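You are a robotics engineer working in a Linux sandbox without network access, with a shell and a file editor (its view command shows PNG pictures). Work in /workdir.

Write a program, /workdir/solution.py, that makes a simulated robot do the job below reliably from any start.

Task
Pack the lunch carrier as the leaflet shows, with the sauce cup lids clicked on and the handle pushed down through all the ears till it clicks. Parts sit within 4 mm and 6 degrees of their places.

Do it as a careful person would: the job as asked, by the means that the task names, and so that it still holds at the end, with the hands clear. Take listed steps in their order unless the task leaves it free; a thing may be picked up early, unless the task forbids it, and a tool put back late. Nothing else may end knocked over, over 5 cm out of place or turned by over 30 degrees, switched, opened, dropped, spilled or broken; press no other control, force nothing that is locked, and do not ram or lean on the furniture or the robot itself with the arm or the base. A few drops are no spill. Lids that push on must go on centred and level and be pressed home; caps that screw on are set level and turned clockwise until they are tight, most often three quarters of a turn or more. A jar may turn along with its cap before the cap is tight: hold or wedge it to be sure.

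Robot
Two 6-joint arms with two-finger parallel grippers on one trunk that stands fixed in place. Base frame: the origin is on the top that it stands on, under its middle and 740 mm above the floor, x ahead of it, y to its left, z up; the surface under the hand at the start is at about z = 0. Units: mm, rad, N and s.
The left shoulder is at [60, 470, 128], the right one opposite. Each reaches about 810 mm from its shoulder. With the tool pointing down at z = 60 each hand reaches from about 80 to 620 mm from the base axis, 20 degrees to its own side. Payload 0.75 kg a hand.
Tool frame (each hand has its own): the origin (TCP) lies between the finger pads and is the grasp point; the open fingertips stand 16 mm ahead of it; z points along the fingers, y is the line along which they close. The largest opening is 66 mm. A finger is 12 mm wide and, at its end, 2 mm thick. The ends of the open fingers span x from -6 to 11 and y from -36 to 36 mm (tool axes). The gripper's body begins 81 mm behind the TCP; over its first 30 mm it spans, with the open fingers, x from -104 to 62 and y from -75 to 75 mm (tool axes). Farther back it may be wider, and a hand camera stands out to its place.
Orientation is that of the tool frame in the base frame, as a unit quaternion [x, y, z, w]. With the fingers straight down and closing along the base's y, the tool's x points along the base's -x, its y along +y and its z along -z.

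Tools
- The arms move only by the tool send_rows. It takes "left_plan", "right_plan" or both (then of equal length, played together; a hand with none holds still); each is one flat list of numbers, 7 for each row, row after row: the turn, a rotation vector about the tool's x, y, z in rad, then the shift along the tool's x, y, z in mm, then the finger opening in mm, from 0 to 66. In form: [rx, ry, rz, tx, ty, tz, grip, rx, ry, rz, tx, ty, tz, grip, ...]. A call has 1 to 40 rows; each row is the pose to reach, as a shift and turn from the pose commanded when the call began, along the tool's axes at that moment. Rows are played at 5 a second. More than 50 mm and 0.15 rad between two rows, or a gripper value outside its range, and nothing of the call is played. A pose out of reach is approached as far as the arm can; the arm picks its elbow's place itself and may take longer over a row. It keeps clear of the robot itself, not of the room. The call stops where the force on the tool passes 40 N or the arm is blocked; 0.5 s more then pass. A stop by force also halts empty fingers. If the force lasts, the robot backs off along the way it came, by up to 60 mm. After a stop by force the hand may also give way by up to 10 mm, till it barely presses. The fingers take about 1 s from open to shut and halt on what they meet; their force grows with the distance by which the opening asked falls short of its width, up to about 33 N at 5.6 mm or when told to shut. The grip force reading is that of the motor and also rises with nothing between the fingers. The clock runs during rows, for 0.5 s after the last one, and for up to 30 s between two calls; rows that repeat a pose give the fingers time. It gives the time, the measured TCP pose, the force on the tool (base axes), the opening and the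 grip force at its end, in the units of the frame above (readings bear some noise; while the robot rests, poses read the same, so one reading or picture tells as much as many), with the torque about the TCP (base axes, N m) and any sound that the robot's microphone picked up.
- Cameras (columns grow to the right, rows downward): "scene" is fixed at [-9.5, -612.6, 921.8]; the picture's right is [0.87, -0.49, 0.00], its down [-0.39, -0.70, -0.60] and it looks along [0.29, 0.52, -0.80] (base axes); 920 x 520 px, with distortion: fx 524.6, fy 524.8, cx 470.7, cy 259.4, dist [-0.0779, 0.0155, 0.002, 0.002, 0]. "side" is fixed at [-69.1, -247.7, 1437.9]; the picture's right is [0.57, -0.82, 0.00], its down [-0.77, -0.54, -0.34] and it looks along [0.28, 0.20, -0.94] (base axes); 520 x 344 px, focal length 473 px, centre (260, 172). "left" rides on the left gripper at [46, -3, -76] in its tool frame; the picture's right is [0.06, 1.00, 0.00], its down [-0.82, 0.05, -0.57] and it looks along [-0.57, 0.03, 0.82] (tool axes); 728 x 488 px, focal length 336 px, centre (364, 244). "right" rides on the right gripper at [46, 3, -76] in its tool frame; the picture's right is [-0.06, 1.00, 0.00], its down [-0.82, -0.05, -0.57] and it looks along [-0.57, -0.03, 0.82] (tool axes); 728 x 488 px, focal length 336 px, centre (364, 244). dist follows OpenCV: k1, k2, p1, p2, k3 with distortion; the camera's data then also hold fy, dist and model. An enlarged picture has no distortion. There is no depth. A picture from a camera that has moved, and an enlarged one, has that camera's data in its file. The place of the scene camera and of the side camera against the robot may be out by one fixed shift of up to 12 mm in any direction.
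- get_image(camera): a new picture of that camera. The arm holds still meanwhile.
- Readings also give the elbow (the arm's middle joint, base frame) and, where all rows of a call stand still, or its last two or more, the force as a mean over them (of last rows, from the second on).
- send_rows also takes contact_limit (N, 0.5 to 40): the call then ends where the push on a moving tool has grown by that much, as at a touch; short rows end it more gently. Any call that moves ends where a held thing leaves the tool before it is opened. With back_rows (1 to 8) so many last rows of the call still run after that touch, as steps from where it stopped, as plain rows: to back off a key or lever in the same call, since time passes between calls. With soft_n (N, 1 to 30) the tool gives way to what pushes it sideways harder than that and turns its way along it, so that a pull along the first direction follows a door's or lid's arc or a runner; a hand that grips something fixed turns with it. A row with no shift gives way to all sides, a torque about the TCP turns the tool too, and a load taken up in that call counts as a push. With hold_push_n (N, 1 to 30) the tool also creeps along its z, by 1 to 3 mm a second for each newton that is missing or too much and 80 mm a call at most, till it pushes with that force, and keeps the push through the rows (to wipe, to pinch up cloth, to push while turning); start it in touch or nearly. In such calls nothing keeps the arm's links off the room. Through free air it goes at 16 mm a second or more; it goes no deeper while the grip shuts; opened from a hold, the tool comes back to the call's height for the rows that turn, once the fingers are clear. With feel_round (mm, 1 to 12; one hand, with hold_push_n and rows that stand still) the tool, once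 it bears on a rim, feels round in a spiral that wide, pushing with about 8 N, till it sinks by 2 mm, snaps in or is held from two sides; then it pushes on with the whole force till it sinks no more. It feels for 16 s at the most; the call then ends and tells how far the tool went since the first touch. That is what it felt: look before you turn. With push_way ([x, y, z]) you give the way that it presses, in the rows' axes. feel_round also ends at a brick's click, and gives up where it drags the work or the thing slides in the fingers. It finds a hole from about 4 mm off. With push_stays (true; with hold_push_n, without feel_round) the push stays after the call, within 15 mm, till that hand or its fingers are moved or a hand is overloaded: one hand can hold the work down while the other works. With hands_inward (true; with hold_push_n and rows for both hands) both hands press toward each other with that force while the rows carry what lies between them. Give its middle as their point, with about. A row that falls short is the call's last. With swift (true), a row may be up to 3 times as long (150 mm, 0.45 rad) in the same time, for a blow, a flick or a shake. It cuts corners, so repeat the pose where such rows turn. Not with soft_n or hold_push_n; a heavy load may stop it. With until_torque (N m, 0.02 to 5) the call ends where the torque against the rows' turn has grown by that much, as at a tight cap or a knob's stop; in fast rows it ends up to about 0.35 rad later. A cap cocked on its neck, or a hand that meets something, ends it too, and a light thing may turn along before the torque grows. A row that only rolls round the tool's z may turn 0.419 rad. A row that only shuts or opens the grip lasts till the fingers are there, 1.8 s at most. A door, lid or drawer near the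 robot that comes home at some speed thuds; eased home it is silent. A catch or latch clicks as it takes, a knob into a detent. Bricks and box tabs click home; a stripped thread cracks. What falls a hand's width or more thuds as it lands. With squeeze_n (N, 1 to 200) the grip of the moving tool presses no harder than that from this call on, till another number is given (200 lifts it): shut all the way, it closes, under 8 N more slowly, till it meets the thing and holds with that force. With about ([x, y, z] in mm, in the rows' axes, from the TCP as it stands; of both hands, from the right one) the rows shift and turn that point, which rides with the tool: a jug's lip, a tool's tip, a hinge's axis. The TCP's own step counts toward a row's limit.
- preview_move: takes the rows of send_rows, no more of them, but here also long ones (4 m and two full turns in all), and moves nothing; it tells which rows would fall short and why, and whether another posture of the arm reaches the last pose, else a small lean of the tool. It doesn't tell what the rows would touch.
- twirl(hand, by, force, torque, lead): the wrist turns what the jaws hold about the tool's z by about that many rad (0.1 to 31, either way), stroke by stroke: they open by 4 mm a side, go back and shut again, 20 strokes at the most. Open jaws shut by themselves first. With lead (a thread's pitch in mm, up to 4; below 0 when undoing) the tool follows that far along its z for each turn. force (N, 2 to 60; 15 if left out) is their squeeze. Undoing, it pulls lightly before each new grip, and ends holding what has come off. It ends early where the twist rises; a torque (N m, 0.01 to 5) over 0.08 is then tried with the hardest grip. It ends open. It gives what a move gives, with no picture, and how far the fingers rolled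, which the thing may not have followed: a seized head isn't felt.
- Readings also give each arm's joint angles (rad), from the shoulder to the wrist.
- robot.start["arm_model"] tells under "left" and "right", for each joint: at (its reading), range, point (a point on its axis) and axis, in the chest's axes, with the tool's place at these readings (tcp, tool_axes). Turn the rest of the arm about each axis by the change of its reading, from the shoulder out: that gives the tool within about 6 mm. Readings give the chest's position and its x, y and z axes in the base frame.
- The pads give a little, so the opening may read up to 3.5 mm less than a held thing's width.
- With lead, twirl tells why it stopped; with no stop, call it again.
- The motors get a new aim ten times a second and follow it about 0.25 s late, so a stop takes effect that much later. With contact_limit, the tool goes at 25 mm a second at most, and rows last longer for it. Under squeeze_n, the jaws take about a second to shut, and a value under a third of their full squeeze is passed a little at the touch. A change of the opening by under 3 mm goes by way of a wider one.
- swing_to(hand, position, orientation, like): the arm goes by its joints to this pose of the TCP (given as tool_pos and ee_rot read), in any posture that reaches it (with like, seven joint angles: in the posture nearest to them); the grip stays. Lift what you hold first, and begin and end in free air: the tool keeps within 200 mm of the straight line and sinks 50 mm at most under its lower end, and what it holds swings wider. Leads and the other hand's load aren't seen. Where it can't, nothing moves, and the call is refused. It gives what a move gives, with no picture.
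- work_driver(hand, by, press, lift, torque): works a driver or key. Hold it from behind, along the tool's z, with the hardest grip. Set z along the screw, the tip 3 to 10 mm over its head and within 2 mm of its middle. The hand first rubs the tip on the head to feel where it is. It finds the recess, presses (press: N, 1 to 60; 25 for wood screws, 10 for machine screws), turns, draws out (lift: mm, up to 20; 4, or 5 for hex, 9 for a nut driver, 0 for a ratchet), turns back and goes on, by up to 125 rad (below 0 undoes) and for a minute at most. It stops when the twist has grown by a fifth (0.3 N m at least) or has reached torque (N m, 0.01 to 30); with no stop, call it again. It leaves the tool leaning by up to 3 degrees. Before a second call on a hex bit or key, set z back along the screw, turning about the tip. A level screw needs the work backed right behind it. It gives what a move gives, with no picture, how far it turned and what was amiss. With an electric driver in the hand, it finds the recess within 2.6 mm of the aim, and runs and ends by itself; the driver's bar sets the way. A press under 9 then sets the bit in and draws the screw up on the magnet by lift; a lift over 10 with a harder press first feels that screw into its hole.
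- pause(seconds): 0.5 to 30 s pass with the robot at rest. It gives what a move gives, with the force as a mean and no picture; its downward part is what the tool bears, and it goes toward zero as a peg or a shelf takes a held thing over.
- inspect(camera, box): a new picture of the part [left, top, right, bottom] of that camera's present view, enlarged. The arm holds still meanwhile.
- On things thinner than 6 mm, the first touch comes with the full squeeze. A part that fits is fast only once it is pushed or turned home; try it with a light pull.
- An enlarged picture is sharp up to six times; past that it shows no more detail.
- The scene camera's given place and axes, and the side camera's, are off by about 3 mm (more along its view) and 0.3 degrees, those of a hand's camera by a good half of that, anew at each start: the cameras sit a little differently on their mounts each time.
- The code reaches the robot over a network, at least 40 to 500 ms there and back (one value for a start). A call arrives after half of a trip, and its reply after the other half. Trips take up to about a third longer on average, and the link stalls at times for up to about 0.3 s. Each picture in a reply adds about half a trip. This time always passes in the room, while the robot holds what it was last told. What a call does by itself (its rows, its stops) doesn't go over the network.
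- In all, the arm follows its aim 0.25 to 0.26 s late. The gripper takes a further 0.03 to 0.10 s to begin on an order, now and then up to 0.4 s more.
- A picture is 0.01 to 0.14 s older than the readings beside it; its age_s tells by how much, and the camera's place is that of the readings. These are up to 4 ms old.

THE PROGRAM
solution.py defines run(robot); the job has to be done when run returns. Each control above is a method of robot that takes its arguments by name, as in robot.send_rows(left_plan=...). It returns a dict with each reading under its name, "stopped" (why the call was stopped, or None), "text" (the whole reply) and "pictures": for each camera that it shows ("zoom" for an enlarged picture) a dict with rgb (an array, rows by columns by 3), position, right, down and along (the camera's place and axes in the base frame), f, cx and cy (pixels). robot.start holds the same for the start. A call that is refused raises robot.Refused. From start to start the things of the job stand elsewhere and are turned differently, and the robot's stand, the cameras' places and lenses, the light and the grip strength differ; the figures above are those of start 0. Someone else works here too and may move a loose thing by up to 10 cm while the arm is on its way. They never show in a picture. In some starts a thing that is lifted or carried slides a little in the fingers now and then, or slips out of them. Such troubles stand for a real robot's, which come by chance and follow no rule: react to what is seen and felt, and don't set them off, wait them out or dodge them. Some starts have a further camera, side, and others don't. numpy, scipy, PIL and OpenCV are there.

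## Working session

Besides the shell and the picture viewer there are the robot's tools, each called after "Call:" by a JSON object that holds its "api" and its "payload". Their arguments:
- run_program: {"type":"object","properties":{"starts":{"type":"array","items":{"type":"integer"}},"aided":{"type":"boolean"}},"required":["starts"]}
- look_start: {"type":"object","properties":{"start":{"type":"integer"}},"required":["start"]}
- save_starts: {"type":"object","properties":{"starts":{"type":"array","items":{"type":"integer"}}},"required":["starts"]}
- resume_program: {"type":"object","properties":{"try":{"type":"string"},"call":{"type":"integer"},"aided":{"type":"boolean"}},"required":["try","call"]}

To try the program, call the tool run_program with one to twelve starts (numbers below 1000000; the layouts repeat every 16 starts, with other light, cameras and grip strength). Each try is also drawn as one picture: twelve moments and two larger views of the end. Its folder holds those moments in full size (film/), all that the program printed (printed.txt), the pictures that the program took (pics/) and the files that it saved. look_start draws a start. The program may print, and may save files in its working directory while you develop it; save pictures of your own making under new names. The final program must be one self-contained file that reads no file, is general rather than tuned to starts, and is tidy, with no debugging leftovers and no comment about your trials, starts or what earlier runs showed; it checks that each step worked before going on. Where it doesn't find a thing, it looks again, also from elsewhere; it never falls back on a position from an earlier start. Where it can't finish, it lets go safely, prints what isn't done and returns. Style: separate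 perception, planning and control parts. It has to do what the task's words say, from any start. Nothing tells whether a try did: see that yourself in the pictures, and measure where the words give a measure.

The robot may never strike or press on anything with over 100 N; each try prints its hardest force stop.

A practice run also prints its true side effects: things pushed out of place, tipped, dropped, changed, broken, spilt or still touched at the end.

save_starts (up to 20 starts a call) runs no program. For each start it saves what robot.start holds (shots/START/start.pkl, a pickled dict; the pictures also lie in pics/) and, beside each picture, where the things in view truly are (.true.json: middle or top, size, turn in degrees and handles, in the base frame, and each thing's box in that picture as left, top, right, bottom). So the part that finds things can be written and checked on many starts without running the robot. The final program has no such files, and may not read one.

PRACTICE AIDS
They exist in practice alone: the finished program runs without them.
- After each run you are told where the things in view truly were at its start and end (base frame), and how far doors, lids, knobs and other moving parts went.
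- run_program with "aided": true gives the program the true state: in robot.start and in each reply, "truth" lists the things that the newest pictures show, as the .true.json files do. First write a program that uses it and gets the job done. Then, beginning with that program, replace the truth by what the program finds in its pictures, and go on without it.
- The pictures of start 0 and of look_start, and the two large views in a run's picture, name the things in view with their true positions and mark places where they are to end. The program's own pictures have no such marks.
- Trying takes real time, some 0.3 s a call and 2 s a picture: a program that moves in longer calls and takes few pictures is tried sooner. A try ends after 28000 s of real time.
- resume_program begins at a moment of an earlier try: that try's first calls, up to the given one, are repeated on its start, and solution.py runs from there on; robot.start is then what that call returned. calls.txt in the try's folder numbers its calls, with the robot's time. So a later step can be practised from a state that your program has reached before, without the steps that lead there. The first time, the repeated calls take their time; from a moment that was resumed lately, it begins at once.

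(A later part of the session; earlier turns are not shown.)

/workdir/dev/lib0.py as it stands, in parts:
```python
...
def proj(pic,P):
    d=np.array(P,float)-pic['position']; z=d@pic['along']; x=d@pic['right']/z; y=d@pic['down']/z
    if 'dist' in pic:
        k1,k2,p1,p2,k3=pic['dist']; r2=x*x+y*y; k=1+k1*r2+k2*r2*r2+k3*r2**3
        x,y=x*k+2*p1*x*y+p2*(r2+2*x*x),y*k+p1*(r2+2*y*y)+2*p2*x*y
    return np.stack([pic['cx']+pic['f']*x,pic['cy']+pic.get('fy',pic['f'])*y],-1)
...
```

Call:
{"api": "run_program", "payload": {"starts": [0], "aided": true}}

```text
start 0: the program ran to its end; ended at 241 s after 188 calls; force stops 0; side effects: none; picture: runs/003_start0/film.png
truly, at the start (base frame, mm): teal tin middle [260.0, -72.0, 26.0], turned -88.0 degrees; cream tin middle [165.0, 95.0, 26.0], turned -6.0 degrees; yellow tin middle [456.0, 54.0, 26.0], turned 3.0 degrees; tin lid middle [348.0, -469.0, 17.0], turned 148.0 degrees; sauce cup middle [366.0, 218.0, 16.0], turned -105.0 degrees; spring roll middle [118.0, -153.0, 13.0], turned -95.0 degrees; sauce cup middle [269.0, 288.0, 16.0], turned -45.0 degrees; spring roll middle [353.0, -212.0, 13.0], turned -100.0 degrees; sauce cup lid middle [400.0, 394.0, 6.0], turned 11.0 degrees; sauce cup lid middle [497.0, 193.0, 6.0], turned 117.0 degrees; carrier handle middle [446.0, -195.0, 107.0], turned -82.0 degrees; square dish middle [257.0, -245.0, 4.0], turned -90.0 degrees; leaflet middle [665.0, 182.0, 133.0], turned -87.0 degrees; handle holder middle [449.0, -195.0, 25.0], turned -82.0 degrees
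truly, at the end (base frame, mm): teal tin middle [260.0, -72.0, 26.0], turned -88.0 degrees; cream tin middle [165.0, 95.0, 26.0], turned -6.0 degrees; yellow tin middle [456.0, 54.0, 26.0], turned 3.0 degrees; tin lid middle [348.0, -469.0, 17.0], turned 148.0 degrees; sauce cup middle [366.0, 218.0, 16.0], turned -105.0 degrees; spring roll middle [118.0, -153.0, 13.0], turned -95.0 degrees; sauce cup middle [269.0, 288.0, 16.0], turned -45.0 degrees; spring roll middle [353.0, -212.0, 13.0], turned -100.0 degrees; sauce cup lid middle [400.0, 394.0, 6.0], turned 11.0 degrees; sauce cup lid middle [497.0, 193.0, 6.0], turned 117.0 degrees; carrier handle middle [446.0, -195.0, 107.0], turned -82.0 degrees; square dish middle [257.0, -245.0, 4.0], turned -90.0 degrees
.1 stop None
step right t 200.6 cmd [242. -60. 130.] dp [-1.  -2.  -8.8] dR [-1.08  0.39  0.03] F [-0.5 -1.4  1. ] w 66.0 0.0 stop None
step right t 202.5 cmd [240. -60. 130.] dp [ 1.  -2.  -8.8] dR [-1.08  0.39 -0.12] F [1.5 1.1 0.3] w 66.0 0.1 stop None
step right t 204.4 cmd [240. -58. 130.] dp [ 0.9 -3.9 -8.9] dR [-1.08  0.39 -0.22] F [-0.4 -4.7 -0.6] w 66.0 0.0 stop None
step right t 206.2 cmd [240. -56. 130.] dp [ 0.9 -5.4 -9.2] dR [-1.08  0.39 -0.22] F [ -3.2 -10.3  -2.3] w 66.0 0.1 stop None
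step right t 208.0 cmd [240. -54. 130.] dp [ 0.9 -5.3 -9.2] dR [-1.08  0.39 -0.22] F [ -3.7 -10.1  -2.7] w 66.0 0.1 stop None
step right t 209.9 cmd [240. -56. 130.] dp [ 0.8 -3.1 -9.1] dR [-1.08  0.39 -0.22] F [ 0.9 -0.5 -0.1] w 66.0 0.2 stop None
step right t 211.7 cmd [240. -58. 130.] dp [  0.4  -1.8 -10.3] dR [-1.39  0.46 -0.22] F [4.  7.2 0.9] w 66.0 0.0 stop None
step right t 213.7 cmd [240. -60. 130.] dp [ -0.2  -0.9 -11.8] dR [-1.46  0.55 -0.22] F [3.7 9.6 0.9] w 66.0 0.0 stop None
step right t 215.5 cmd [240. -60. 132.] dp [ -0.4  -1.3 -13.7] dR [-1.62  0.59 -0.22] F [ 3.5  7.7 -0.6] w 66.0 0.0 stop None
step right t 217.5 cmd [240. -60. 134.] dp [ -0.8  -2.6 -15.4] dR [-1.84  0.72 -0.22] F [ 1.7  4.1 -3.5] w 66.0 0.1 stop None
step right t 219.4 cmd [240. -60. 136.] dp [ -0.9  -2.8 -17. ] dR [-2.    0.75 -0.22] F [ 1.3  2.7 -2.8] w 66.0 0.0 stop None
step right t 221.2 cmd [240. -60. 134.] dp [ -0.9  -2.6 -14.7] dR [-1.84  0.72 -0.22] F [ 0.2 -0.2 -3.3] w 66.0 0.0 stop None
step right t 223.0 cmd [240. -60. 132.] dp [ -0.7  -2.1 -12.4] dR [-1.68  0.68 -0.22] F [ 0.5  1.9 -1.6] w 66.0 0.2 stop None
step right t 224.8 cmd [240. -60. 130.] dp [ -0.3  -0.9 -10.2] dR [-1.39  0.46 -0.22] F [3.6 7.5 1.4] w 66.0 0.0 stop None
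step right t 226.6 cmd [240. -60. 130.] dp [ -1.1  -0.8 -10.4] dR [-1.37  0.6  -0.14] F [1.1 3.8 0.8] w 66.0 0.1 stop None
step right t 228.5 cmd [240. -60. 130.] dp [ -0.5  -1.5 -11.1] dR [-1.37  0.59 -0.31] F [2.7 7.6 0.8] w 66.0 0.1 stop None
step right t 230.5 cmd [240. -60. 130.] dp [ -1.4  -1.3 -11.3] dR [-1.35  0.74 -0.07] F [1.4 4.8 0.3] w 66.0 0.1 stop None
step right t 232.3 cmd [240. -60. 130.] dp [ -0.9  -1.6 -11.2] dR [-1.37  0.59  0.26] F [ 1.6  3.9 -0.5] w 66.0 0.1 stop None
step right t 234.2 cmd [240. -60. 130.] dp [ -0.6  -2.  -11. ] dR [-1.56  0.48  0.43] F [-0.2 -0.6 -0.8] w 66.0 0.2 stop None
step right t 236.0 cmd [240. -60. 130.] dp [ -0.4  -2.1 -10.9] dR [-1.55  0.49  0.45] F [ 2.5  3.2 -0.3] w 66.0 0.0 stop None
```

```bash
cd /workdir; ls runs/*/ ; cat runs/003*/printed.txt | cut -c1-420
```

```text
runs/002_start0/:
calls.txt
film
film.png
pics
printed.txt
solution.py

runs/003_start0/:
calls.txt
film
film.png
log.pkl
pics
printed.txt
solution.py
time: 2.1
left_tool_pos: [252.8, 559.6, 326.7]
left_ee_rot: [-0.198, 0.98, -0.001, -0.006]
left_wrist_force: [5.4, 0.8, 4.4]
left_ft_torque: [0.02, -0.09, 0.14]
left_width: 66.0
left_grip_force: 0.1
left_joint angles: [-0.435, -0.419, 0.0, 1.649, 0.0, 1.923, -0.037]
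left_elbow: [-0.9, 442.0, 425.8]
right_tool_pos: [300.4, -469.9, 324.1]
right_ee_rot: [0.002, 1.0, 0.0, -0.009]
right_wrist_force: [-2.8, 1.4, -1.3]
right_ft_torque: [-0.04, -0.1, -0.1]
right_width: 66.0
right_grip_force: 0.1
right_joint angles: [0.002, -0.332, 0.0, 1.588, 0.0, 1.904, 0.003]
right_elbow: [19.3, -470.2, 431.2]
chest position: [-0.1, 0.1, 127.9]
chest axes: [[1.0, 0.0, 0.0], [0.0, 1.0, 0.0], [0.0, 0.0, 1.0]] ['stopped', 'text', 'time', 'left_tool_pos', 'left_ee_rot', 'left_wrist_force', 'left_ft_torque', 'left_width', 'left_grip_force', 'left_joint angles', 'left_elbow', 'right_tool_pos', 'right_ee_rot', 'right_wrist_force', 'right_ft_torque', 'right_width', 'right_grip_force', 'right_joint angles', 'right_elbow', 'chest position', 'chest axes', 'truth', 'pi
 left t 2.1 cmd [250. 560. 330.] dp [ 2.8 -0.4 -3.3] dR [-0.25  0.65 -0.07] F [5.4 0.8 4.4] w 66.0 0.1 stop None
 right t 4.2 cmd [ 200. -620.  300.] dp [ 1.9 -0.4 -2.7] dR [0.57 0.75 0.45] F [ 4.6 -3.1  5.7] w 66.0 0.1 stop None
time: 5.7
left_tool_pos: [249.4, 598.2, 323.2]
left_ee_rot: [-0.198, 0.98, -0.004, -0.01]
left_wrist_force: [-3.9, -4.1, -5.2]
left_ft_torque: [-0.09, 0.08, 0.13]
left_width: 66.0
left_grip_force: 0.0
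left_joint angles: [-0.595, -0.368, 0.0, 1.621, 0.0, 1.909, -0.197]
left_elbow: [16.9, 441.0, 429.1]
right_tool_pos: [201.8, -620.3, 297.1]
right_ee_rot: [0.386, 0.923, 0.002, -0.008]
right_wrist_force: [4.3, -2.7, 5.3]
right_ft_torque: [0.05, 0.12, 0.05]
right_width: 66.0
right_grip_force: 0.1
right_joint angles: [-0.812, -0.463, 0.0, 1.784, -0.003, 1.838, -0.021]
right_elbow: [5.0, -412.0, 422.8]
left joints allow a turn about the tool's z of: [2.793, -3.142]
chest position: [-0.1, 0.1, 127.9]
chest axes: [[1.0, 0.0, 0.0], [0.0, 1.0, 0.0], [0.0, 0.0, 1.0]] ['stopped', 'text', 'time', 'left_tool_pos', 'left_ee_rot', 'left_wrist_force', 'left_ft_torque', 'left_width', 'left_grip_force', 'left_joint angles', 'left_elbow', 'right_tool_pos', 'right_ee_rot', 'right_wrist_force', 'right_ft_torque', 'right_width', 'right_grip_force', 'right_joint angles', 'right_elbow', "left joints allow a turn about the tool's z
 left t 5.7 cmd [250. 600. 330.] dp [-0.6 -1.8 -6.8] dR [-0.68  1.03 -0.07] F [-3.9 -4.1 -5.2] w 66.0 0.0 stop None
taken ['stopped', 'text', 'taken', 'truth', 'pictures'] 3.154977798461914
rand left t 21.0 cmd [300.1 144.4 125.7] dp [-2.8  3.9 -8.2] dR [1.5  1.05 0.42] F [-4.2  6.  -0.8] w 66.0 0.0 stop None
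taken ['stopped', 'text', 'taken', 'truth', 'pictures']
rand left t 24.8 cmd [330.4 262.3 222.1] dp [ -1.8  -0.  -12.3] dR [ 1.14  1.27 -0.54] F [ 2.  -1.6 -3.1] w 66.0 0.0 stop None
rand left t 28.7 cmd [319.7  51.  240. ] dp [ 0.3  2.2 -8.7] dR [0.99 0.71 0.43] F [-5.8 10.  -5. ] w 66.0 0.1 stop None
rand left t 32.6 cmd [249.3 352.1 195.8] dp [ 0.7 -0.5 -3.4] dR [0.36 0.84 0.01] F [ 2.6 -4.1  2.1] w 66.0 0.1 stop None
rand left t 36.0 cmd [233.1  93.5 213.9] dp [ 4.7  4.3 -7.4] dR [ 1.24  0.58 -0.01] F [-2.1  7.1 -4.3] w 66.0 0.1 stop None
rand left t 39.8 cmd [272.2 399.  257.3] dp [ 1.3 -1.4 -3.6] dR [ 0.38  0.86 -0.17] F [ 4.4 -3.   3.5] w 66.0 0.1 stop None
rand left t 43.2 cmd [305.7 186.1 138.9] dp [-0.6  4.1 -5.9] dR [ 1.37  0.76 -0.31] F [-4.6  6.1 -1. ] w 66.0 0.1 stop None
rand left t 45.9 cmd [264.1 220.  244.5] dp [  2.7   2.9 -10.9] dR [1.62 1.1  0.03] F [ 2.4  0.2 -4.4] w 66.0 0.0 stop None
rand left t 49.9 cmd [292.9 162.7 203.2] dp [-0.8  3.5 -8.1] dR [1.01 0.87 0.77] F [-4.2  6.8 -3.2] w 66.0 0.0 stop None
rand left t 52.8 cmd [327.9 129.5 207.2] dp [-5.   3.4 -9.2] dR [ 1.48  1.1  -0.19] F [-5.5  5.3 -2.9] w 66.0 0.1 stop None
rand left t 54.8 cmd [316.6 133.8 242.7] dp [ 0.3  5.9 -8.1] dR [1.06 0.83 0.47] F [-5.2  7.2 -4.4] w 66.0 0.1 stop None
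rand left t 57.4 cmd [246.5 207.6 231.5] dp [ 0.2  0.9 -5.8] dR [1.01 0.63 0.03] F [ 5.6 -6.9  2.9] w 66.0 0.2 stop None
rand left t 60.6 cmd [274.5 119.5 132.7] dp [-1.3  5.1 -8.1] dR [1.27 0.85 0.01] F [-2.4  7.6 -0.9] w 66.0 0.2 stop None
rand left t 63.3 cmd [303.9 119.8 251.9] dp [-3.7 -2.1 -7.9] dR [ 1.17  0.86 -0.04] F [-6.8  8.3 -5.5] w 66.0 0.0 stop None
rand left t 67.4 cmd [299.2 374.5 181.7] dp [ 0.3 -1.4 -4.4] dR [ 0.51  0.91 -0.35] F [ 5.2 -4.1  1. ] w 66.0 0.0 stop None
rand left t 70.0 cmd [276.8 267.1 259.3] dp [-0.6  2.9 -6.4] dR [0.77 0.71 0.12] F [-3.2  5.7 -3.6] w 66.0 0.1 stop None
step left t 76.3 cmd [242.  60. 130.] dp [-1.5  3.7 -7.7] dR [1.11 0.65 0.54] F [-4.3  9.  -2.5] w 66.0 0.1 stop None
step left t 78.2 cmd [244.  60. 130.] dp [-3.3  3.5 -7.9] dR [1.11 0.65 0.22] F [-4.2  7.7 -0.2] w 66.0 0.1 stop None
step left t 80.1 cmd [246.  60. 130.] dp [-4.2  3.5 -7.9] dR [1.11 0.65 0.12] F [-4.7  8.8 -0.9] w 66.0 0.0 stop None
step left t 82.0 cmd [244.  60. 130.] dp [-2.   3.4 -7.8] dR [1.11 0.65 0.12] F [-4.6  8.9 -2. ] w 66.0 0.1 stop None
step left t 83.9 cmd [242.  60. 130.] dp [ 0.2  3.1 -7.8] dR [1.04 0.55 0.12] F [-1.   3.8  1.3] w 66.0 0.3 stop None
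step left t 85.9 cmd [240.  60. 130.] dp [ 2.3  2.6 -7.9] dR [0.89 0.52 0.22] F [ 2.4 -3.3  2.6] w 66.0 0.0 stop None
step left t 87.7 cmd [240.  62. 130.] dp [  1.6   1.7 -10.1] dR [1.2  0.58 0.22] F [ 2.3 -3.7 -0.9] w 66.0 0.0 stop None
step left t 89.5 cmd [240.  64. 130.] dp [  0.5   1.8 -13.5] dR [1.49 0.81 0.22] F [ 2.7 -8.9  0.9] w 66.0 0.2 stop None
step left t 91.3 cmd [240.  66. 130.] dp [  0.    1.2 -14.8] dR [1.8  0.88 0.22] F [  5.  -11.7   0.1] w 66.0 0.0 stop None
step left t 93.1 cmd [240.  64. 130.] dp [ -0.2   3.6 -14.6] dR [1.96 0.91 0.22] F [ 0.4 -0.5 -3.3] w 66.0 0.0 stop None
step left t 95.1 cmd [240.  62. 130.] dp [  0.2   4.6 -11.9] dR [1.68 0.68 0.22] F [-2.3  5.9 -3.9] w 66.0 0.0 stop None
step left t 96.9 cmd [240.  60. 130.] dp [  0.5   5.6 -10.6] dR [1.52 0.65 0.22] F [-2.2  6.8 -3.1] w 66.0 0.0 stop None
step left t 98.7 cmd [240.  60. 132.] dp [  0.9   4.8 -10.7] dR [1.52 0.65 0.22] F [-2.6  6.8 -2.8] w 66.0 0.0 stop None
step left t 100.6 cmd [240.  60. 134.] dp [  0.4   4.4 -11.2] dR [1.52 0.65 0.22] F [-2.4  7.1 -2.1] w 66.0 0.0 stop None
step left t 102.5 cmd [240.  60. 136.] dp [  0.4   4.7 -12.2] dR [1.58 0.75 0.22] F [-2.1  5.1 -3.7] w 66.0 0.0 stop None
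step left t 104.4 cmd [240.  60. 134.] dp [  0.2   4.2 -10.1] dR [1.52 0.65 0.22] F [-1.5  4.3 -2.2] w 66.0 0.1 stop None
step left t 106.2 cmd [240.  60. 132.] dp [ 0.7  3.  -8.1] dR [1.14 0.49 0.22] F [0.4 0.9 0.4] w 66.0 0.0 stop None
step left t 108.0 cmd [240.  60. 130.] dp [ 1.2  1.9 -6.1] dR [0.92 0.36 0.22] F [ 1.9 -1.2  2.6] w 66.0 0.1 stop None
step left t 109.8 cmd [240.  60. 130.] dp [ 1.3  2.1 -6.6] dR [ 0.91  0.37 -0.3 ] F [ 2.1 -5.1  2.8] w 66.0 0.0 stop None
step left t 111.7 cmd [240.  60. 130.] dp [ 1.2  2.4 -7.3] dR [ 0.95  0.22 -0.28] F [ 2.6 -3.5  2.3] w 66.0 0.0 stop None
step left t 113.6 cmd [240.  60. 130.] dp [ 0.7  2.3 -7.5] dR [ 1.07  0.42 -0.05] F [ 1.8 -2.8  2.6] w 66.0 0.0 stop None
step left t 115.4 cmd [240.  60. 130.] dp [ 0.9  2.5 -7.7] dR [1.07 0.41 0.54] F [-0.2  1.5  0.8] w 66.0 0.1 stop None
step left t 117.1 cmd [240.  60. 130.] dp [ 1.2  2.6 -7.7] dR [1.11 0.24 0.62] F [ 1.9 -3.4  1.9] w 66.0 0.0 stop None
step left t 119.0 cmd [240.  60. 130.] dp [ 0.9  2.  -7.7] dR [0.86 0.26 0.54] F [-1.4  1.7  0.4] w 66.0 0.1 stop None
rand right t 127.7 cmd [ 242.9 -224.1  194.1] dp [-2.6 -6.5 -7.6] dR [-1.17  1.06 -0.54] F [-2.5 -4.8 -3.3] w 66.0 0.0 stop None
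taken ['stopped', 'text', 'taken', 'truth', 'pictures']
rand right t 131.5 cmd [ 238.3 -376.2  136.1] dp [-0.1 -0.9 -3.6] dR [-0.39  0.64  0.16] F [3.6 4.8 2.8] w 66.0 0.2 stop None
rand right t 136.4 cmd [ 256.6 -352.3  257.4] dp [-3.  -1.9 -7.5] dR [-0.49  1.03 -0.1 ] F [-1.5 -4.1 -4.2] w 66.0 0.1 stop None
rand right t 140.7 cmd [ 198.6 -337.8  187.2] dp [-0.1  0.2 -1.7] dR [-0.24  0.65 -0.81] F [3.4 0.7 4. ] w 66.0 0.0 stop None
rand right t 145.6 cmd [ 254.5 -238.6  182. ] dp [-2.4 -4.9 -6.4] dR [-1.02  0.8  -0.14] F [-3.8 -4.2 -1.8] w 66.0 0.0 stop None
rand right t 150.3 cmd [181.3 -59.9 220.7] dp [ 1.4 -4.6 -8.7] dR [-1.54  0.39 -0.52] F [-1.8 -8.6 -4.8] w 66.0 0.0 stop None
rand right t 153.9 cmd [185.3 -73.1 237.8] dp [ -2.7  -0.1 -16.4] dR [-2.29  0.74  0.32] F [-0.7 -0.2 -4.8] w 66.0 0.1 stop None
rand right t 157.6 cmd [ 199.3 -246.8  156.2] dp [-1.6  1.3 -2.4] dR [-1.05  0.52 -0.25] F [3.  6.1 2.2] w 66.0 0.1 stop None
rand right t 160.1 cmd [ 224.3 -150.9  202.1] dp [-1.8 -6.1 -8.2] dR [-1.24  0.69 -0.12] F [-2.2 -6.3 -3.5] w 66.0 0.0 stop None
rand right t 162.6 cmd [ 230.1 -194.5  234.5] dp [ -4.3   0.3 -11.5] dR [-1.82  0.88  0.22] F [-0.3  1.7 -5.3] w 66.0 0.1 stop None
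rand right t 166.7 cmd [ 191.6 -257.9  238.8] dp [ 0.4  0.8 -5. ] dR [-0.78  0.43  0.3 ] F [2.3 4.3 4.3] w 66.0 0.1 stop None
rand right t 170.3 cmd [ 246.4 -337.9  178.2] dp [-1.4  0.5 -1.6] dR [-0.22  0.15  0.73] F [-0.3  0.6  3.3] w 66.0 0.0 stop None
rand right t 175.9 cmd [ 236.2 -278.4  158.3] dp [-1.7 -4.4 -6. ] dR [-0.88  0.77 -0.67] F [-3.6 -4.2 -2.4] w 66.0 0.0 stop None
rand right t 179.7 cmd [214.4 -70.8 173.3] dp [ 1.1 -4.9 -8.5] dR [-1.28  0.32 -0.17] F [-3.2 -6.4 -2.8] w 66.0 0.0 stop None
rand right t 182.9 cmd [ 249.  -158.1  157.8] dp [-0.5  1.4 -9.5] dR [-0.92  0.7  -0.19] F [3.1 8.  1. ] w 66.0 0.0 stop None
rand right t 187.3 cmd [ 267.9 -398.2  164.2] dp [-0.7  2.2 -2.5] dR [-0.38  0.3   0.42] F [4.1 3.8 2. ] w 66.0 0.1 stop None
step right t 193.2 cmd [242. -60. 130.] dp [-2.7 -4.5 -7.9] dR [-1.08  0.39 -0.28] F [-3.4 -9.2 -1.7] w 66.0 0.0 stop None
step right t 195.0 cmd [244. -60. 130.] dp [-4.1 -3.4 -8.6] dR [-1.24  0.42 -0.22] F [-3.9 -8.1 -2.2] w 66.0 0.1 stop None
step right t 196.9 cmd [246. -60. 130.] dp [-5.3 -2.3 -8.9] dR [-1.08  0.39  0.03] F [-5.7 -8.6 -0.9] w 66.0 0.0 stop None
step right t 198.8 cmd [244. -60. 130.] dp [-3.  -2.1 -8.8] dR [-1.08  0.39  0.03] F [-2.4 -4.5 -0.8] w 66.0 0.1 stop None
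step right t 200.6 cmd [242. -60. 130.] dp [-1.  -2.  -8.8] dR [-1.08  0.39  0.03] F [-0.5 -1.4  1. ] w 66.0 0.0 stop None
step right t 202.5 cmd [240. -60. 130.] dp [ 1.  -2.  -8.8] dR [-1.08  0.39 -0.12] F [1.5 1.1 0.3] w 66.0 0.1 stop None
step right t 204.4 cmd [240. -58. 130.] dp [ 0.9 -3.9 -8.9] dR [-1.08  0.39 -0.22] F [-0.4 -4.7 -0.6] w 66.0 0.0 stop None
step right t 206.2 cmd [240. -56. 130.] dp [ 0.9 -5.4 -9.2] dR [-1.08  0.39 -0.22] F [ -3.2 -10.3  -2.3] w 66.0 0.1 stop None
step right t 208.0 cmd [240. -54. 130.] dp [ 0.9 -5.3 -9.2] dR [-1.08  0.39 -0.22] F [ -3.7 -10.1  -2.7] w 66.0 0.1 stop None
step right t 209.9 cmd [240. -56. 130.] dp [ 0.8 -3.1 -9.1] dR [-1.08  0.39 -0.22] F [ 0.9 -0.5 -0.1] w 66.0 0.2 stop None
step right t 211.7 cmd [240. -58. 130.] dp [  0.4  -1.8 -10.3] dR [-1.39  0.46 -0.22] F [4.  7.2 0.9] w 66.0 0.0 stop None
step right t 213.7 cmd [240. -60. 130.] dp [ -0.2  -0.9 -11.8] dR [-1.46  0.55 -0.22] F [3.7 9.6 0.9] w 66.0 0.0 stop None
step right t 215.5 cmd [240. -60. 132.] dp [ -0.4  -1.3 -13.7] dR [-1.62  0.59 -0.22] F [ 3.5  7.7 -0.6] w 66.0 0.0 stop None
step right t 217.5 cmd [240. -60. 134.] dp [ -0.8  -2.6 -15.4] dR [-1.84  0.72 -0.22] F [ 1.7  4.1 -3.5] w 66.0 0.1 stop None
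step right t 219.4 cmd [240. -60. 136.] dp [ -0.9  -2.8 -17. ] dR [-2.    0.75 -0.22] F [ 1.3  2.7 -2.8] w 66.0 0.0 stop None
step right t 221.2 cmd [240. -60. 134.] dp [ -0.9  -2.6 -14.7] dR [-1.84  0.72 -0.22] F [ 0.2 -0.2 -3.3] w 66.0 0.0 stop None
step right t 223.0 cmd [240. -60. 132.] dp [ -0.7  -2.1 -12.4] dR [-1.68  0.68 -0.22] F [ 0.5  1.9 -1.6] w 66.0 0.2 stop None
step right t 224.8 cmd [240. -60. 130.] dp [ -0.3  -0.9 -10.2] dR [-1.39  0.46 -0.22] F [3.6 7.5 1.4] w 66.0 0.0 stop None
step right t 226.6 cmd [240. -60. 130.] dp [ -1.1  -0.8 -10.4] dR [-1.37  0.6  -0.14] F [1.1 3.8 0.8] w 66.0 0.1 stop None
step right t 228.5 cmd [240. -60. 130.] dp [ -0.5  -1.5 -11.1] dR [-1.37  0.59 -0.31] F [2.7 7.6 0.8] w 66.0 0.1 stop None
step right t 230.5 cmd [240. -60. 130.] dp [ -1.4  -1.3 -11.3] dR [-1.35  0.74 -0.07] F [1.4 4.8 0.3] w 66.0 0.1 stop None
step right t 232.3 cmd [240. -60. 130.] dp [ -0.9  -1.6 -11.2] dR [-1.37  0.59  0.26] F [ 1.6  3.9 -0.5] w 66.0 0.1 stop None
step right t 234.2 cmd [240. -60. 130.] dp [ -0.6  -2.  -11. ] dR [-1.56  0.48  0.43] F [-0.2 -0.6 -0.8] w 66.0 0.2 stop None
step right t 236.0 cmd [240. -60. 130.] dp [ -0.4  -2.1 -10.9] dR [-1.55  0.49  0.45] F [ 2.5  3.2 -0.3] w 66.0 0.0 stop None
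```

```bash
cd /workdir; cat > dev/a1.py <<'E'
import sys; sys.path.insert(0,'dev')
from lib0 import *
D=pickle.load(open('runs/003_start0/log.pkl','rb')); log=D['log']
print(log[0]['reply'], log[0]['truth'] if not isinstance(log[0]['truth'],list) else log[0]['truth'][:1])
X,Y=np.meshgrid(np.arange(800,-100,-1.),np.arange(700,-850,-1.),indexing='ij')
P=np.stack([X,Y,0*X],-1)
out=np.zeros(X.shape+(3,),np.uint8)
for e in log:
    if e['cam']=='scene':
        uv=proj(e['pic'],P).astype(np.float32)-0.5; im=e['pic']['rgb']
        w=cv2.remap(im,uv[...,0],uv[...,1],cv2.INTER_LINEAR)
        ok=(uv[...,0]>1)&(uv[...,1]>1)&(uv[...,0]<im.shape[1]-2)&(uv[...,1]<im.shape[0]-2)
        out[ok]=w[ok]
cv2.imwrite('view/map.png',out[:,:,::-1])
for e in log[19:23]:
    p=e['pic']; Rc=np.stack([p['right'],p['down'],p['along']],1)
    print((e['R'].T@(p['position']-e['p'])).round(2),(e['R'].T@Rc).round(4).T.tolist(),p['f'])
ims=[log[i]['pic']['rgb'][:,:,::-1] for i in (19,21,23,35,62,76)]
cv2.imwrite('view/a.png',np.vstack([np.hstack(ims[i:i+2]) for i in (0,2,4)]))
E
python3 dev/a1.py
```

```text
{'stopped': None, 'text': 'taken', 'taken': ''} [{'name': 'teal tin', 'centre': [260.0, -72.0, 26.0], 'size': [139.0, 120.0, 52.0], 'yaw': -88.0, 'tilt': 0, 'foot_top_z': [0.0, 52.0]}]
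[ 46.59  -3.4  -75.39] [[0.0605, 0.9982, -0.0011], [-0.8157, 0.0488, -0.5765], [-0.5753, 0.0358, 0.8171]] 335.9
[ 46.87  -2.48 -75.88] [[0.0606, 0.9981, -0.0003], [-0.8164, 0.0494, -0.5754], [-0.5743, 0.0352, 0.8179]] 335.9
[ 46.91  -2.89 -75.7 ] [[0.0592, 0.9982, 0.0002], [-0.8168, 0.0485, -0.5747], [-0.5738, 0.0338, 0.8183]] 335.9
[ 46.96  -2.93 -75.25] [[0.0598, 0.9983, -0.0008], [-0.8168, 0.0484, -0.5749], [-0.5739, 0.0351, 0.8182]] 335.9
```

View /workdir/view/map.png

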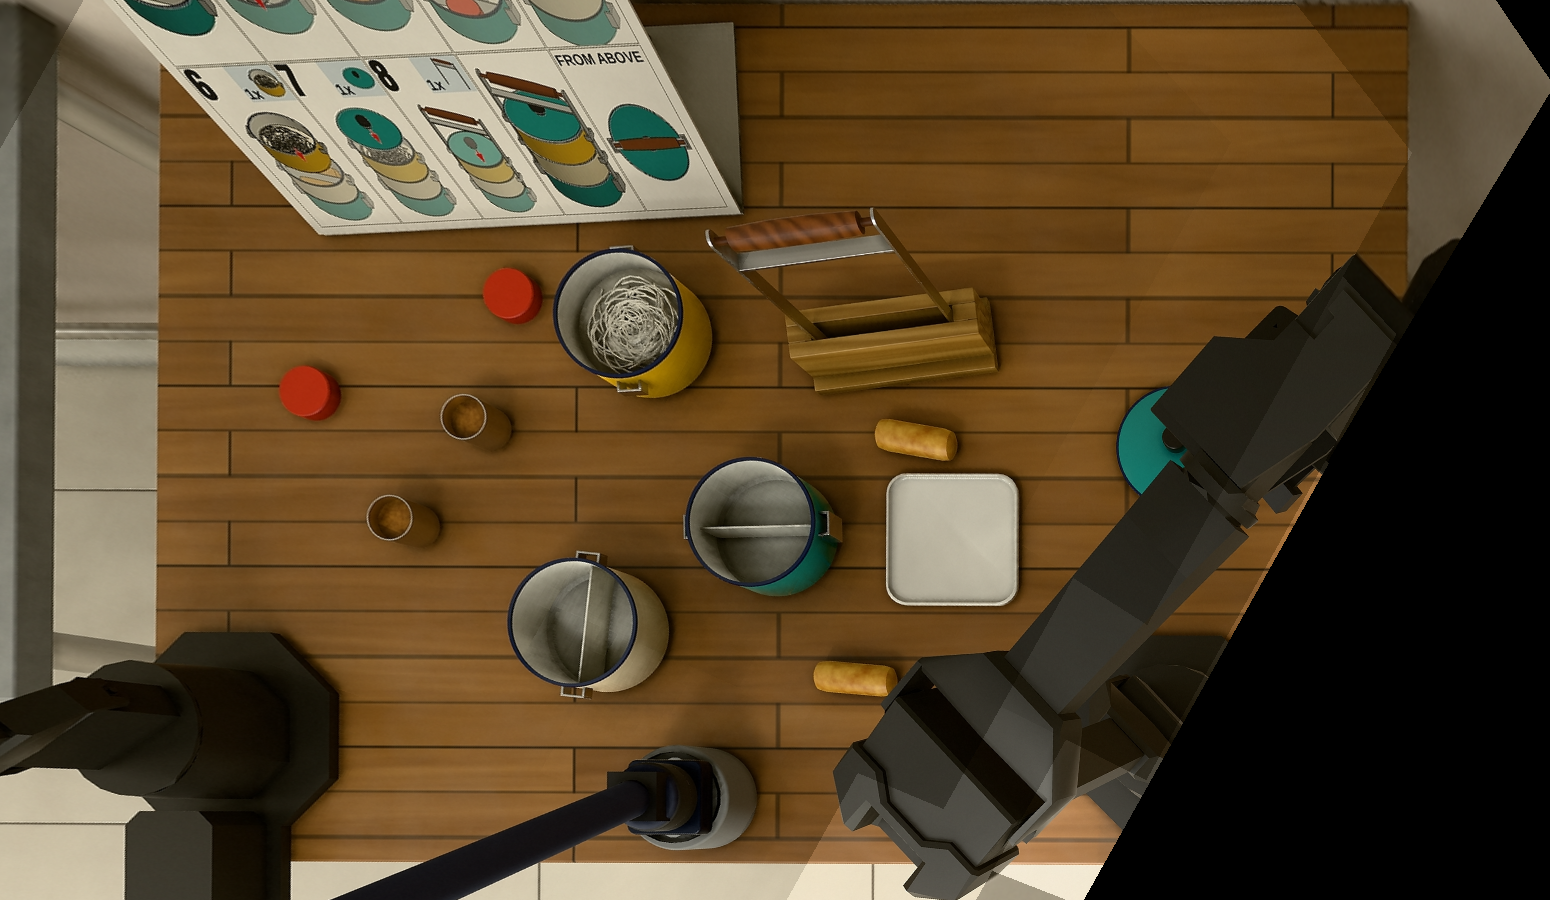

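View /workdir/view/a.png

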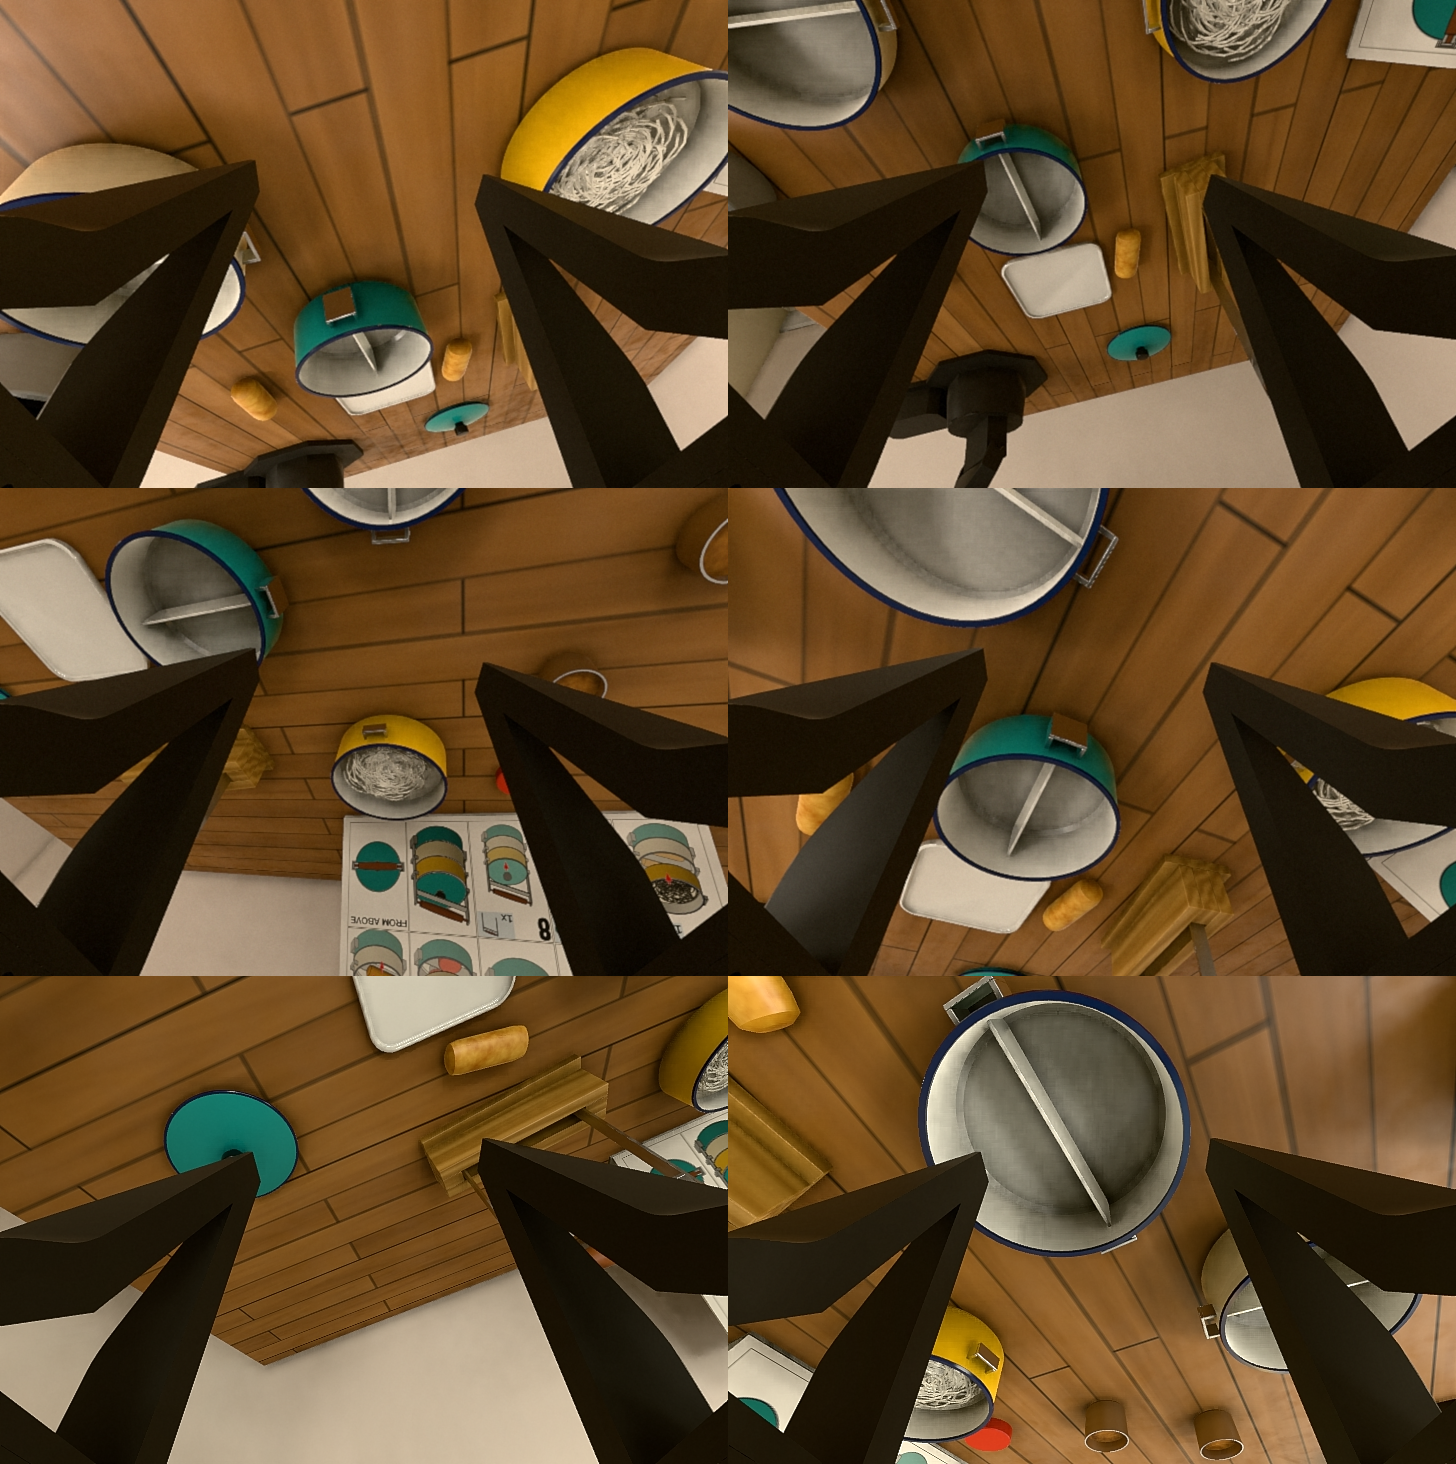

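```bash
cd /workdir; cat > dev/reg.py <<'E'
import numpy as np, cv2, pickle
from scipy.spatial.transform import Rotation as Rot
from scipy.optimize import least_squares
from scipy.spatial import cKDTree
def rv(v): return Rot.from_rotvec(v).as_matrix()
class View:
    def __init__(s,pic):
        s.rgb=pic['rgb']; s.h,s.w=s.rgb.shape[:2]; s.f=pic['f']; s.fy=pic.get('fy',s.f); s.cx=pic['cx']-.5; s.cy=pic['cy']-.5; s.dist=pic.get('dist')
        s.R=Rot.from_matrix(np.stack([pic['right'],pic['down'],pic['along']],1)).as_matrix(); s.t=np.array(pic['position'],float)
        s.R0=s.R.copy(); s.t0=s.t.copy()
    def project(s,P):
        c=(np.asarray(P,float)-s.t)@s.R; z=np.maximum(c[...,2],1); x=c[...,0]/z; y=c[...,1]/z
        if s.dist is not None:
            k1,k2,p1,p2,k3=s.dist; r2=x*x+y*y; k=1+k1*r2+k2*r2*r2
            x,y=x*k+2*p1*x*y+p2*(r2+2*x*x),y*k+p1*(r2+2*y*y)+2*p2*x*y
        return np.stack([s.cx+s.f*x,s.cy+s.fy*y],-1)
    def ray(s,uv):
        uv=np.asarray(uv,float); d=np.stack([(uv[...,0]-s.cx)/s.f,(uv[...,1]-s.cy)/s.fy,np.ones(uv.shape[:-1])],-1); return d@s.R.T
    def onplane(s,uv,z):
        d=s.ray(uv); return s.t+d*((z-s.t[2])/d[...,2])[...,None]
    def sample(s,P,im=None):
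        uv=s.project(P).astype(np.float32); im=s.rgb if im is None else im
        ok=(uv[...,0]>0)&(uv[...,1]>0)&(uv[...,0]<s.w-1)&(uv[...,1]<s.h-1)
        return cv2.remap(im,uv[...,0],uv[...,1],cv2.INTER_LINEAR,borderMode=cv2.BORDER_REPLICATE),ok
def seam_rays(v,dbg=None):
    X,Y=np.meshgrid(np.arange(-60,800,1.),np.arange(-750,650,1.),indexing='ij'); P=np.stack([X,Y,0*X],-1)
    im,ok=v.sample(P,cv2.GaussianBlur(v.rgb.astype(np.float32),(0,0),0.6))
    d=np.linalg.norm(P-v.t,axis=-1); ok&=(d*d/v.t[2]/v.f<3.5)
    lg=np.log(im+8); sm=cv2.GaussianBlur(lg,(0,0),1.5)
    a=sm[...,0]-sm[...,1]; b=sm[...,1]-sm[...,2]
    m=ok&(a>.2)&(a<.75)&(b>.4)&(b<1.3)&(im[...,0]>45)
    a0,b0,l0=np.median(a[m]),np.median(b[m]),np.median(sm[...,0][m])
    m=ok&(abs(a-a0)<.13)&(abs(b-b0)<.35)&(sm[...,0]>l0-.9)
    m=cv2.erode(m.astype(np.uint8),np.ones((9,9),np.uint8))>0
    g=cv2.GaussianBlur(lg[...,0]+lg[...,1],(0,0),1.4)/2
    out=[]
    for ax in (0,1):
        h=cv2.GaussianBlur(g,(0,0),sigmaX=3 if ax==0 else .1,sigmaY=.1 if ax==0 else 3)
        c=np.roll(h,1,ax)+np.roll(h,-1,ax)-2*h
        dep=np.minimum(np.roll(h,4,ax),np.roll(h,-4,ax))-h
        cp,cm=np.roll(c,-1,ax),np.roll(c,1,ax)
        pk=m&(c>cp)&(c>=cm)&(dep>0.045)
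        Q=P[pk].copy(); Q[:,ax]+=0.5*(cp-cm)[pk]/(2*c-cp-cm)[pk]
        r=(Q-v.t)@v.R; out.append(r/r[:,2:])
        if dbg: im[pk]=(255,255,0) if ax else (0,255,255)
    if dbg: im[~m]*=.5; cv2.imwrite(dbg,im[::-1,::-1,::-1])
    return out
def hit(rays,R,t):
    d=rays@R.T; return t+d*(-t[2]/d[:,2])[:,None]
def wrap(x,p): return (x+p/2)%p-p/2
E
cat > dev/a2.py <<'E'
import sys; sys.path.insert(0,'dev')
from reg import *
D=pickle.load(open('runs/003_start0/log.pkl','rb')); log=D['log']
for cam in ('scene','side'):
    vs=[View(e['pic']) for e in log if e['tag']=='map' and e['cam']==cam]
    rs=[seam_rays(v) for v in vs]; A=np.vstack([r[0] for r in rs]); B=np.vstack([r[1] for r in rs]); v=vs[0]
    P=hit(A,v.R,v.t)
    best=max(((abs(np.exp(2j*np.pi*(P[::10,0]+th*P[::10,1])/p).mean()),p,th) for p in np.arange(43,47,.05) for th in np.arange(-.02,.02,.002))); print(best,len(A),len(B))
    _,p,th=best; x0=np.angle(np.exp(2j*np.pi*(P[:,0]+th*P[:,1])/p).mean())*p/2/np.pi
    def res(x):
        P=hit(A,rv([x[3],x[4],0])@v.R,v.t); return wrap(P[:,0]+x[0]*P[:,1]-x[1],x[2])
    s=least_squares(res,[th,x0,p,0,0],loss='cauchy',f_scale=.3,x_scale='jac'); print(s.x,np.percentile(abs(s.fun),[50,80,90]))
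    R=rv([0,0,-s.x[0]])@rv([s.x[3],s.x[4],0])@v.R; P=hit(A,R,v.t); k=np.round((P[:,0]-s.x[1]+s.x[0]*v.t[1])/s.x[2])
    print([round(np.median(P[k==i,0]),2).item() for i in np.unique(k)])
    Q=hit(B,R,v.t); k=np.floor((Q[:,0]-s.x[1]+s.x[0]*v.t[1])/s.x[2])
    for i in np.unique(k):
        y=np.sort(Q[k==i,1]); gs=np.split(y,np.where(np.diff(y)>1)[0]+1); print(i,[(round(np.median(g),1).item(),len(g)) for g in gs if len(g)>20])
seam_rays(View(log[19]['pic']),'view/a.png')
E
python3 dev/a2.py
```

```text
(np.float64(0.982769912620411), np.float64(45.04999999999988), np.float64(-0.0020000000000000157)) 38561 3516
[-4.30021721e-03  9.03317812e+00  4.52485170e+01  3.15362503e-03
 -1.98634118e-03] [0.31663208 0.56357596 0.65384269]
[-38.9, 6.81, 51.59, 96.46, 142.17, 187.96, 232.62, 277.44, 323.09, 368.94, 413.67, 458.52, 504.04, 550.02, 594.62, 639.37, 685.1, 730.85, 775.58, 801.22]
-2.0 []
-1.0 [(-73.3, 90)]
0.0 [(131.2, 122)]
1.0 [(-73.2, 166)]
2.0 []
3.0 [(-73.3, 180), (480.0, 48)]
4.0 []
5.0 [(479.9, 135)]
6.0 [(-421.9, 44), (131.2, 270)]
7.0 [(-73.2, 127), (131.1, 46), (479.9, 135)]
8.0 [(-421.9, 48), (-73.1, 23), (131.2, 286)]
9.0 [(-421.9, 22), (-73.4, 230), (479.9, 135)]
10.0 [(-422.0, 199)]
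11.0 [(-73.5, 59), (479.8, 135)]
12.0 [(-421.6, 140), (131.0, 96)]
13.0 [(-626.5, 46), (-73.4, 117), (479.7, 90)]
14.0 [(-421.8, 90)]
15.0 [(-626.5, 45)]
16.0 [(-422.0, 79)]
17.0 []
(np.float64(0.9741698528713739), np.float64(45.09999999999988), np.float64(-0.004000000000000014)) 29962 2874
[-4.17641566e-03  5.93499695e+00  4.50700134e+01  1.27992791e-03
  2.24881980e-03] [0.24458224 0.55741558 0.68597327]
[-40.25, 5.36, 49.86, 94.7, 140.12, 185.74, 230.2, 274.89, 320.37, 365.95, 410.59, 455.3, 500.54, 546.45, 590.77, 635.4, 680.95, 726.44, 771.09, 794.07]
-2.0 []
-1.0 [(-71.7, 45)]
0.0 [(132.0, 90)]
1.0 [(-71.6, 92)]
2.0 [(132.1, 38)]
3.0 [(-71.7, 159), (479.6, 34)]
4.0 [(-419.0, 134)]
5.0 [(-622.8, 45), (479.5, 90)]
6.0 [(-419.0, 63), (132.2, 180)]
7.0 [(-622.7, 81), (-71.4, 69), (479.4, 90)]
8.0 [(-418.9, 34), (132.2, 135)]
9.0 [(-622.7, 90), (-71.7, 169), (479.7, 45)]
10.0 [(-419.0, 135), (-262.3, 32), (-125.0, 27), (132.0, 87)]
11.0 [(-622.6, 45), (-71.7, 109), (479.4, 45)]
12.0 [(-418.6, 92), (132.1, 51)]
13.0 [(-622.6, 45), (-71.7, 33), (479.3, 45)]
14.0 [(-418.7, 45)]
15.0 [(-622.6, 45)]
16.0 [(-418.9, 45)]
17.0 [][ WARN:0@3.499] global loadsave.cpp:1063 imwrite_ Unsupported depth image for selected encoder is fallbacked to CV_8U.
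```

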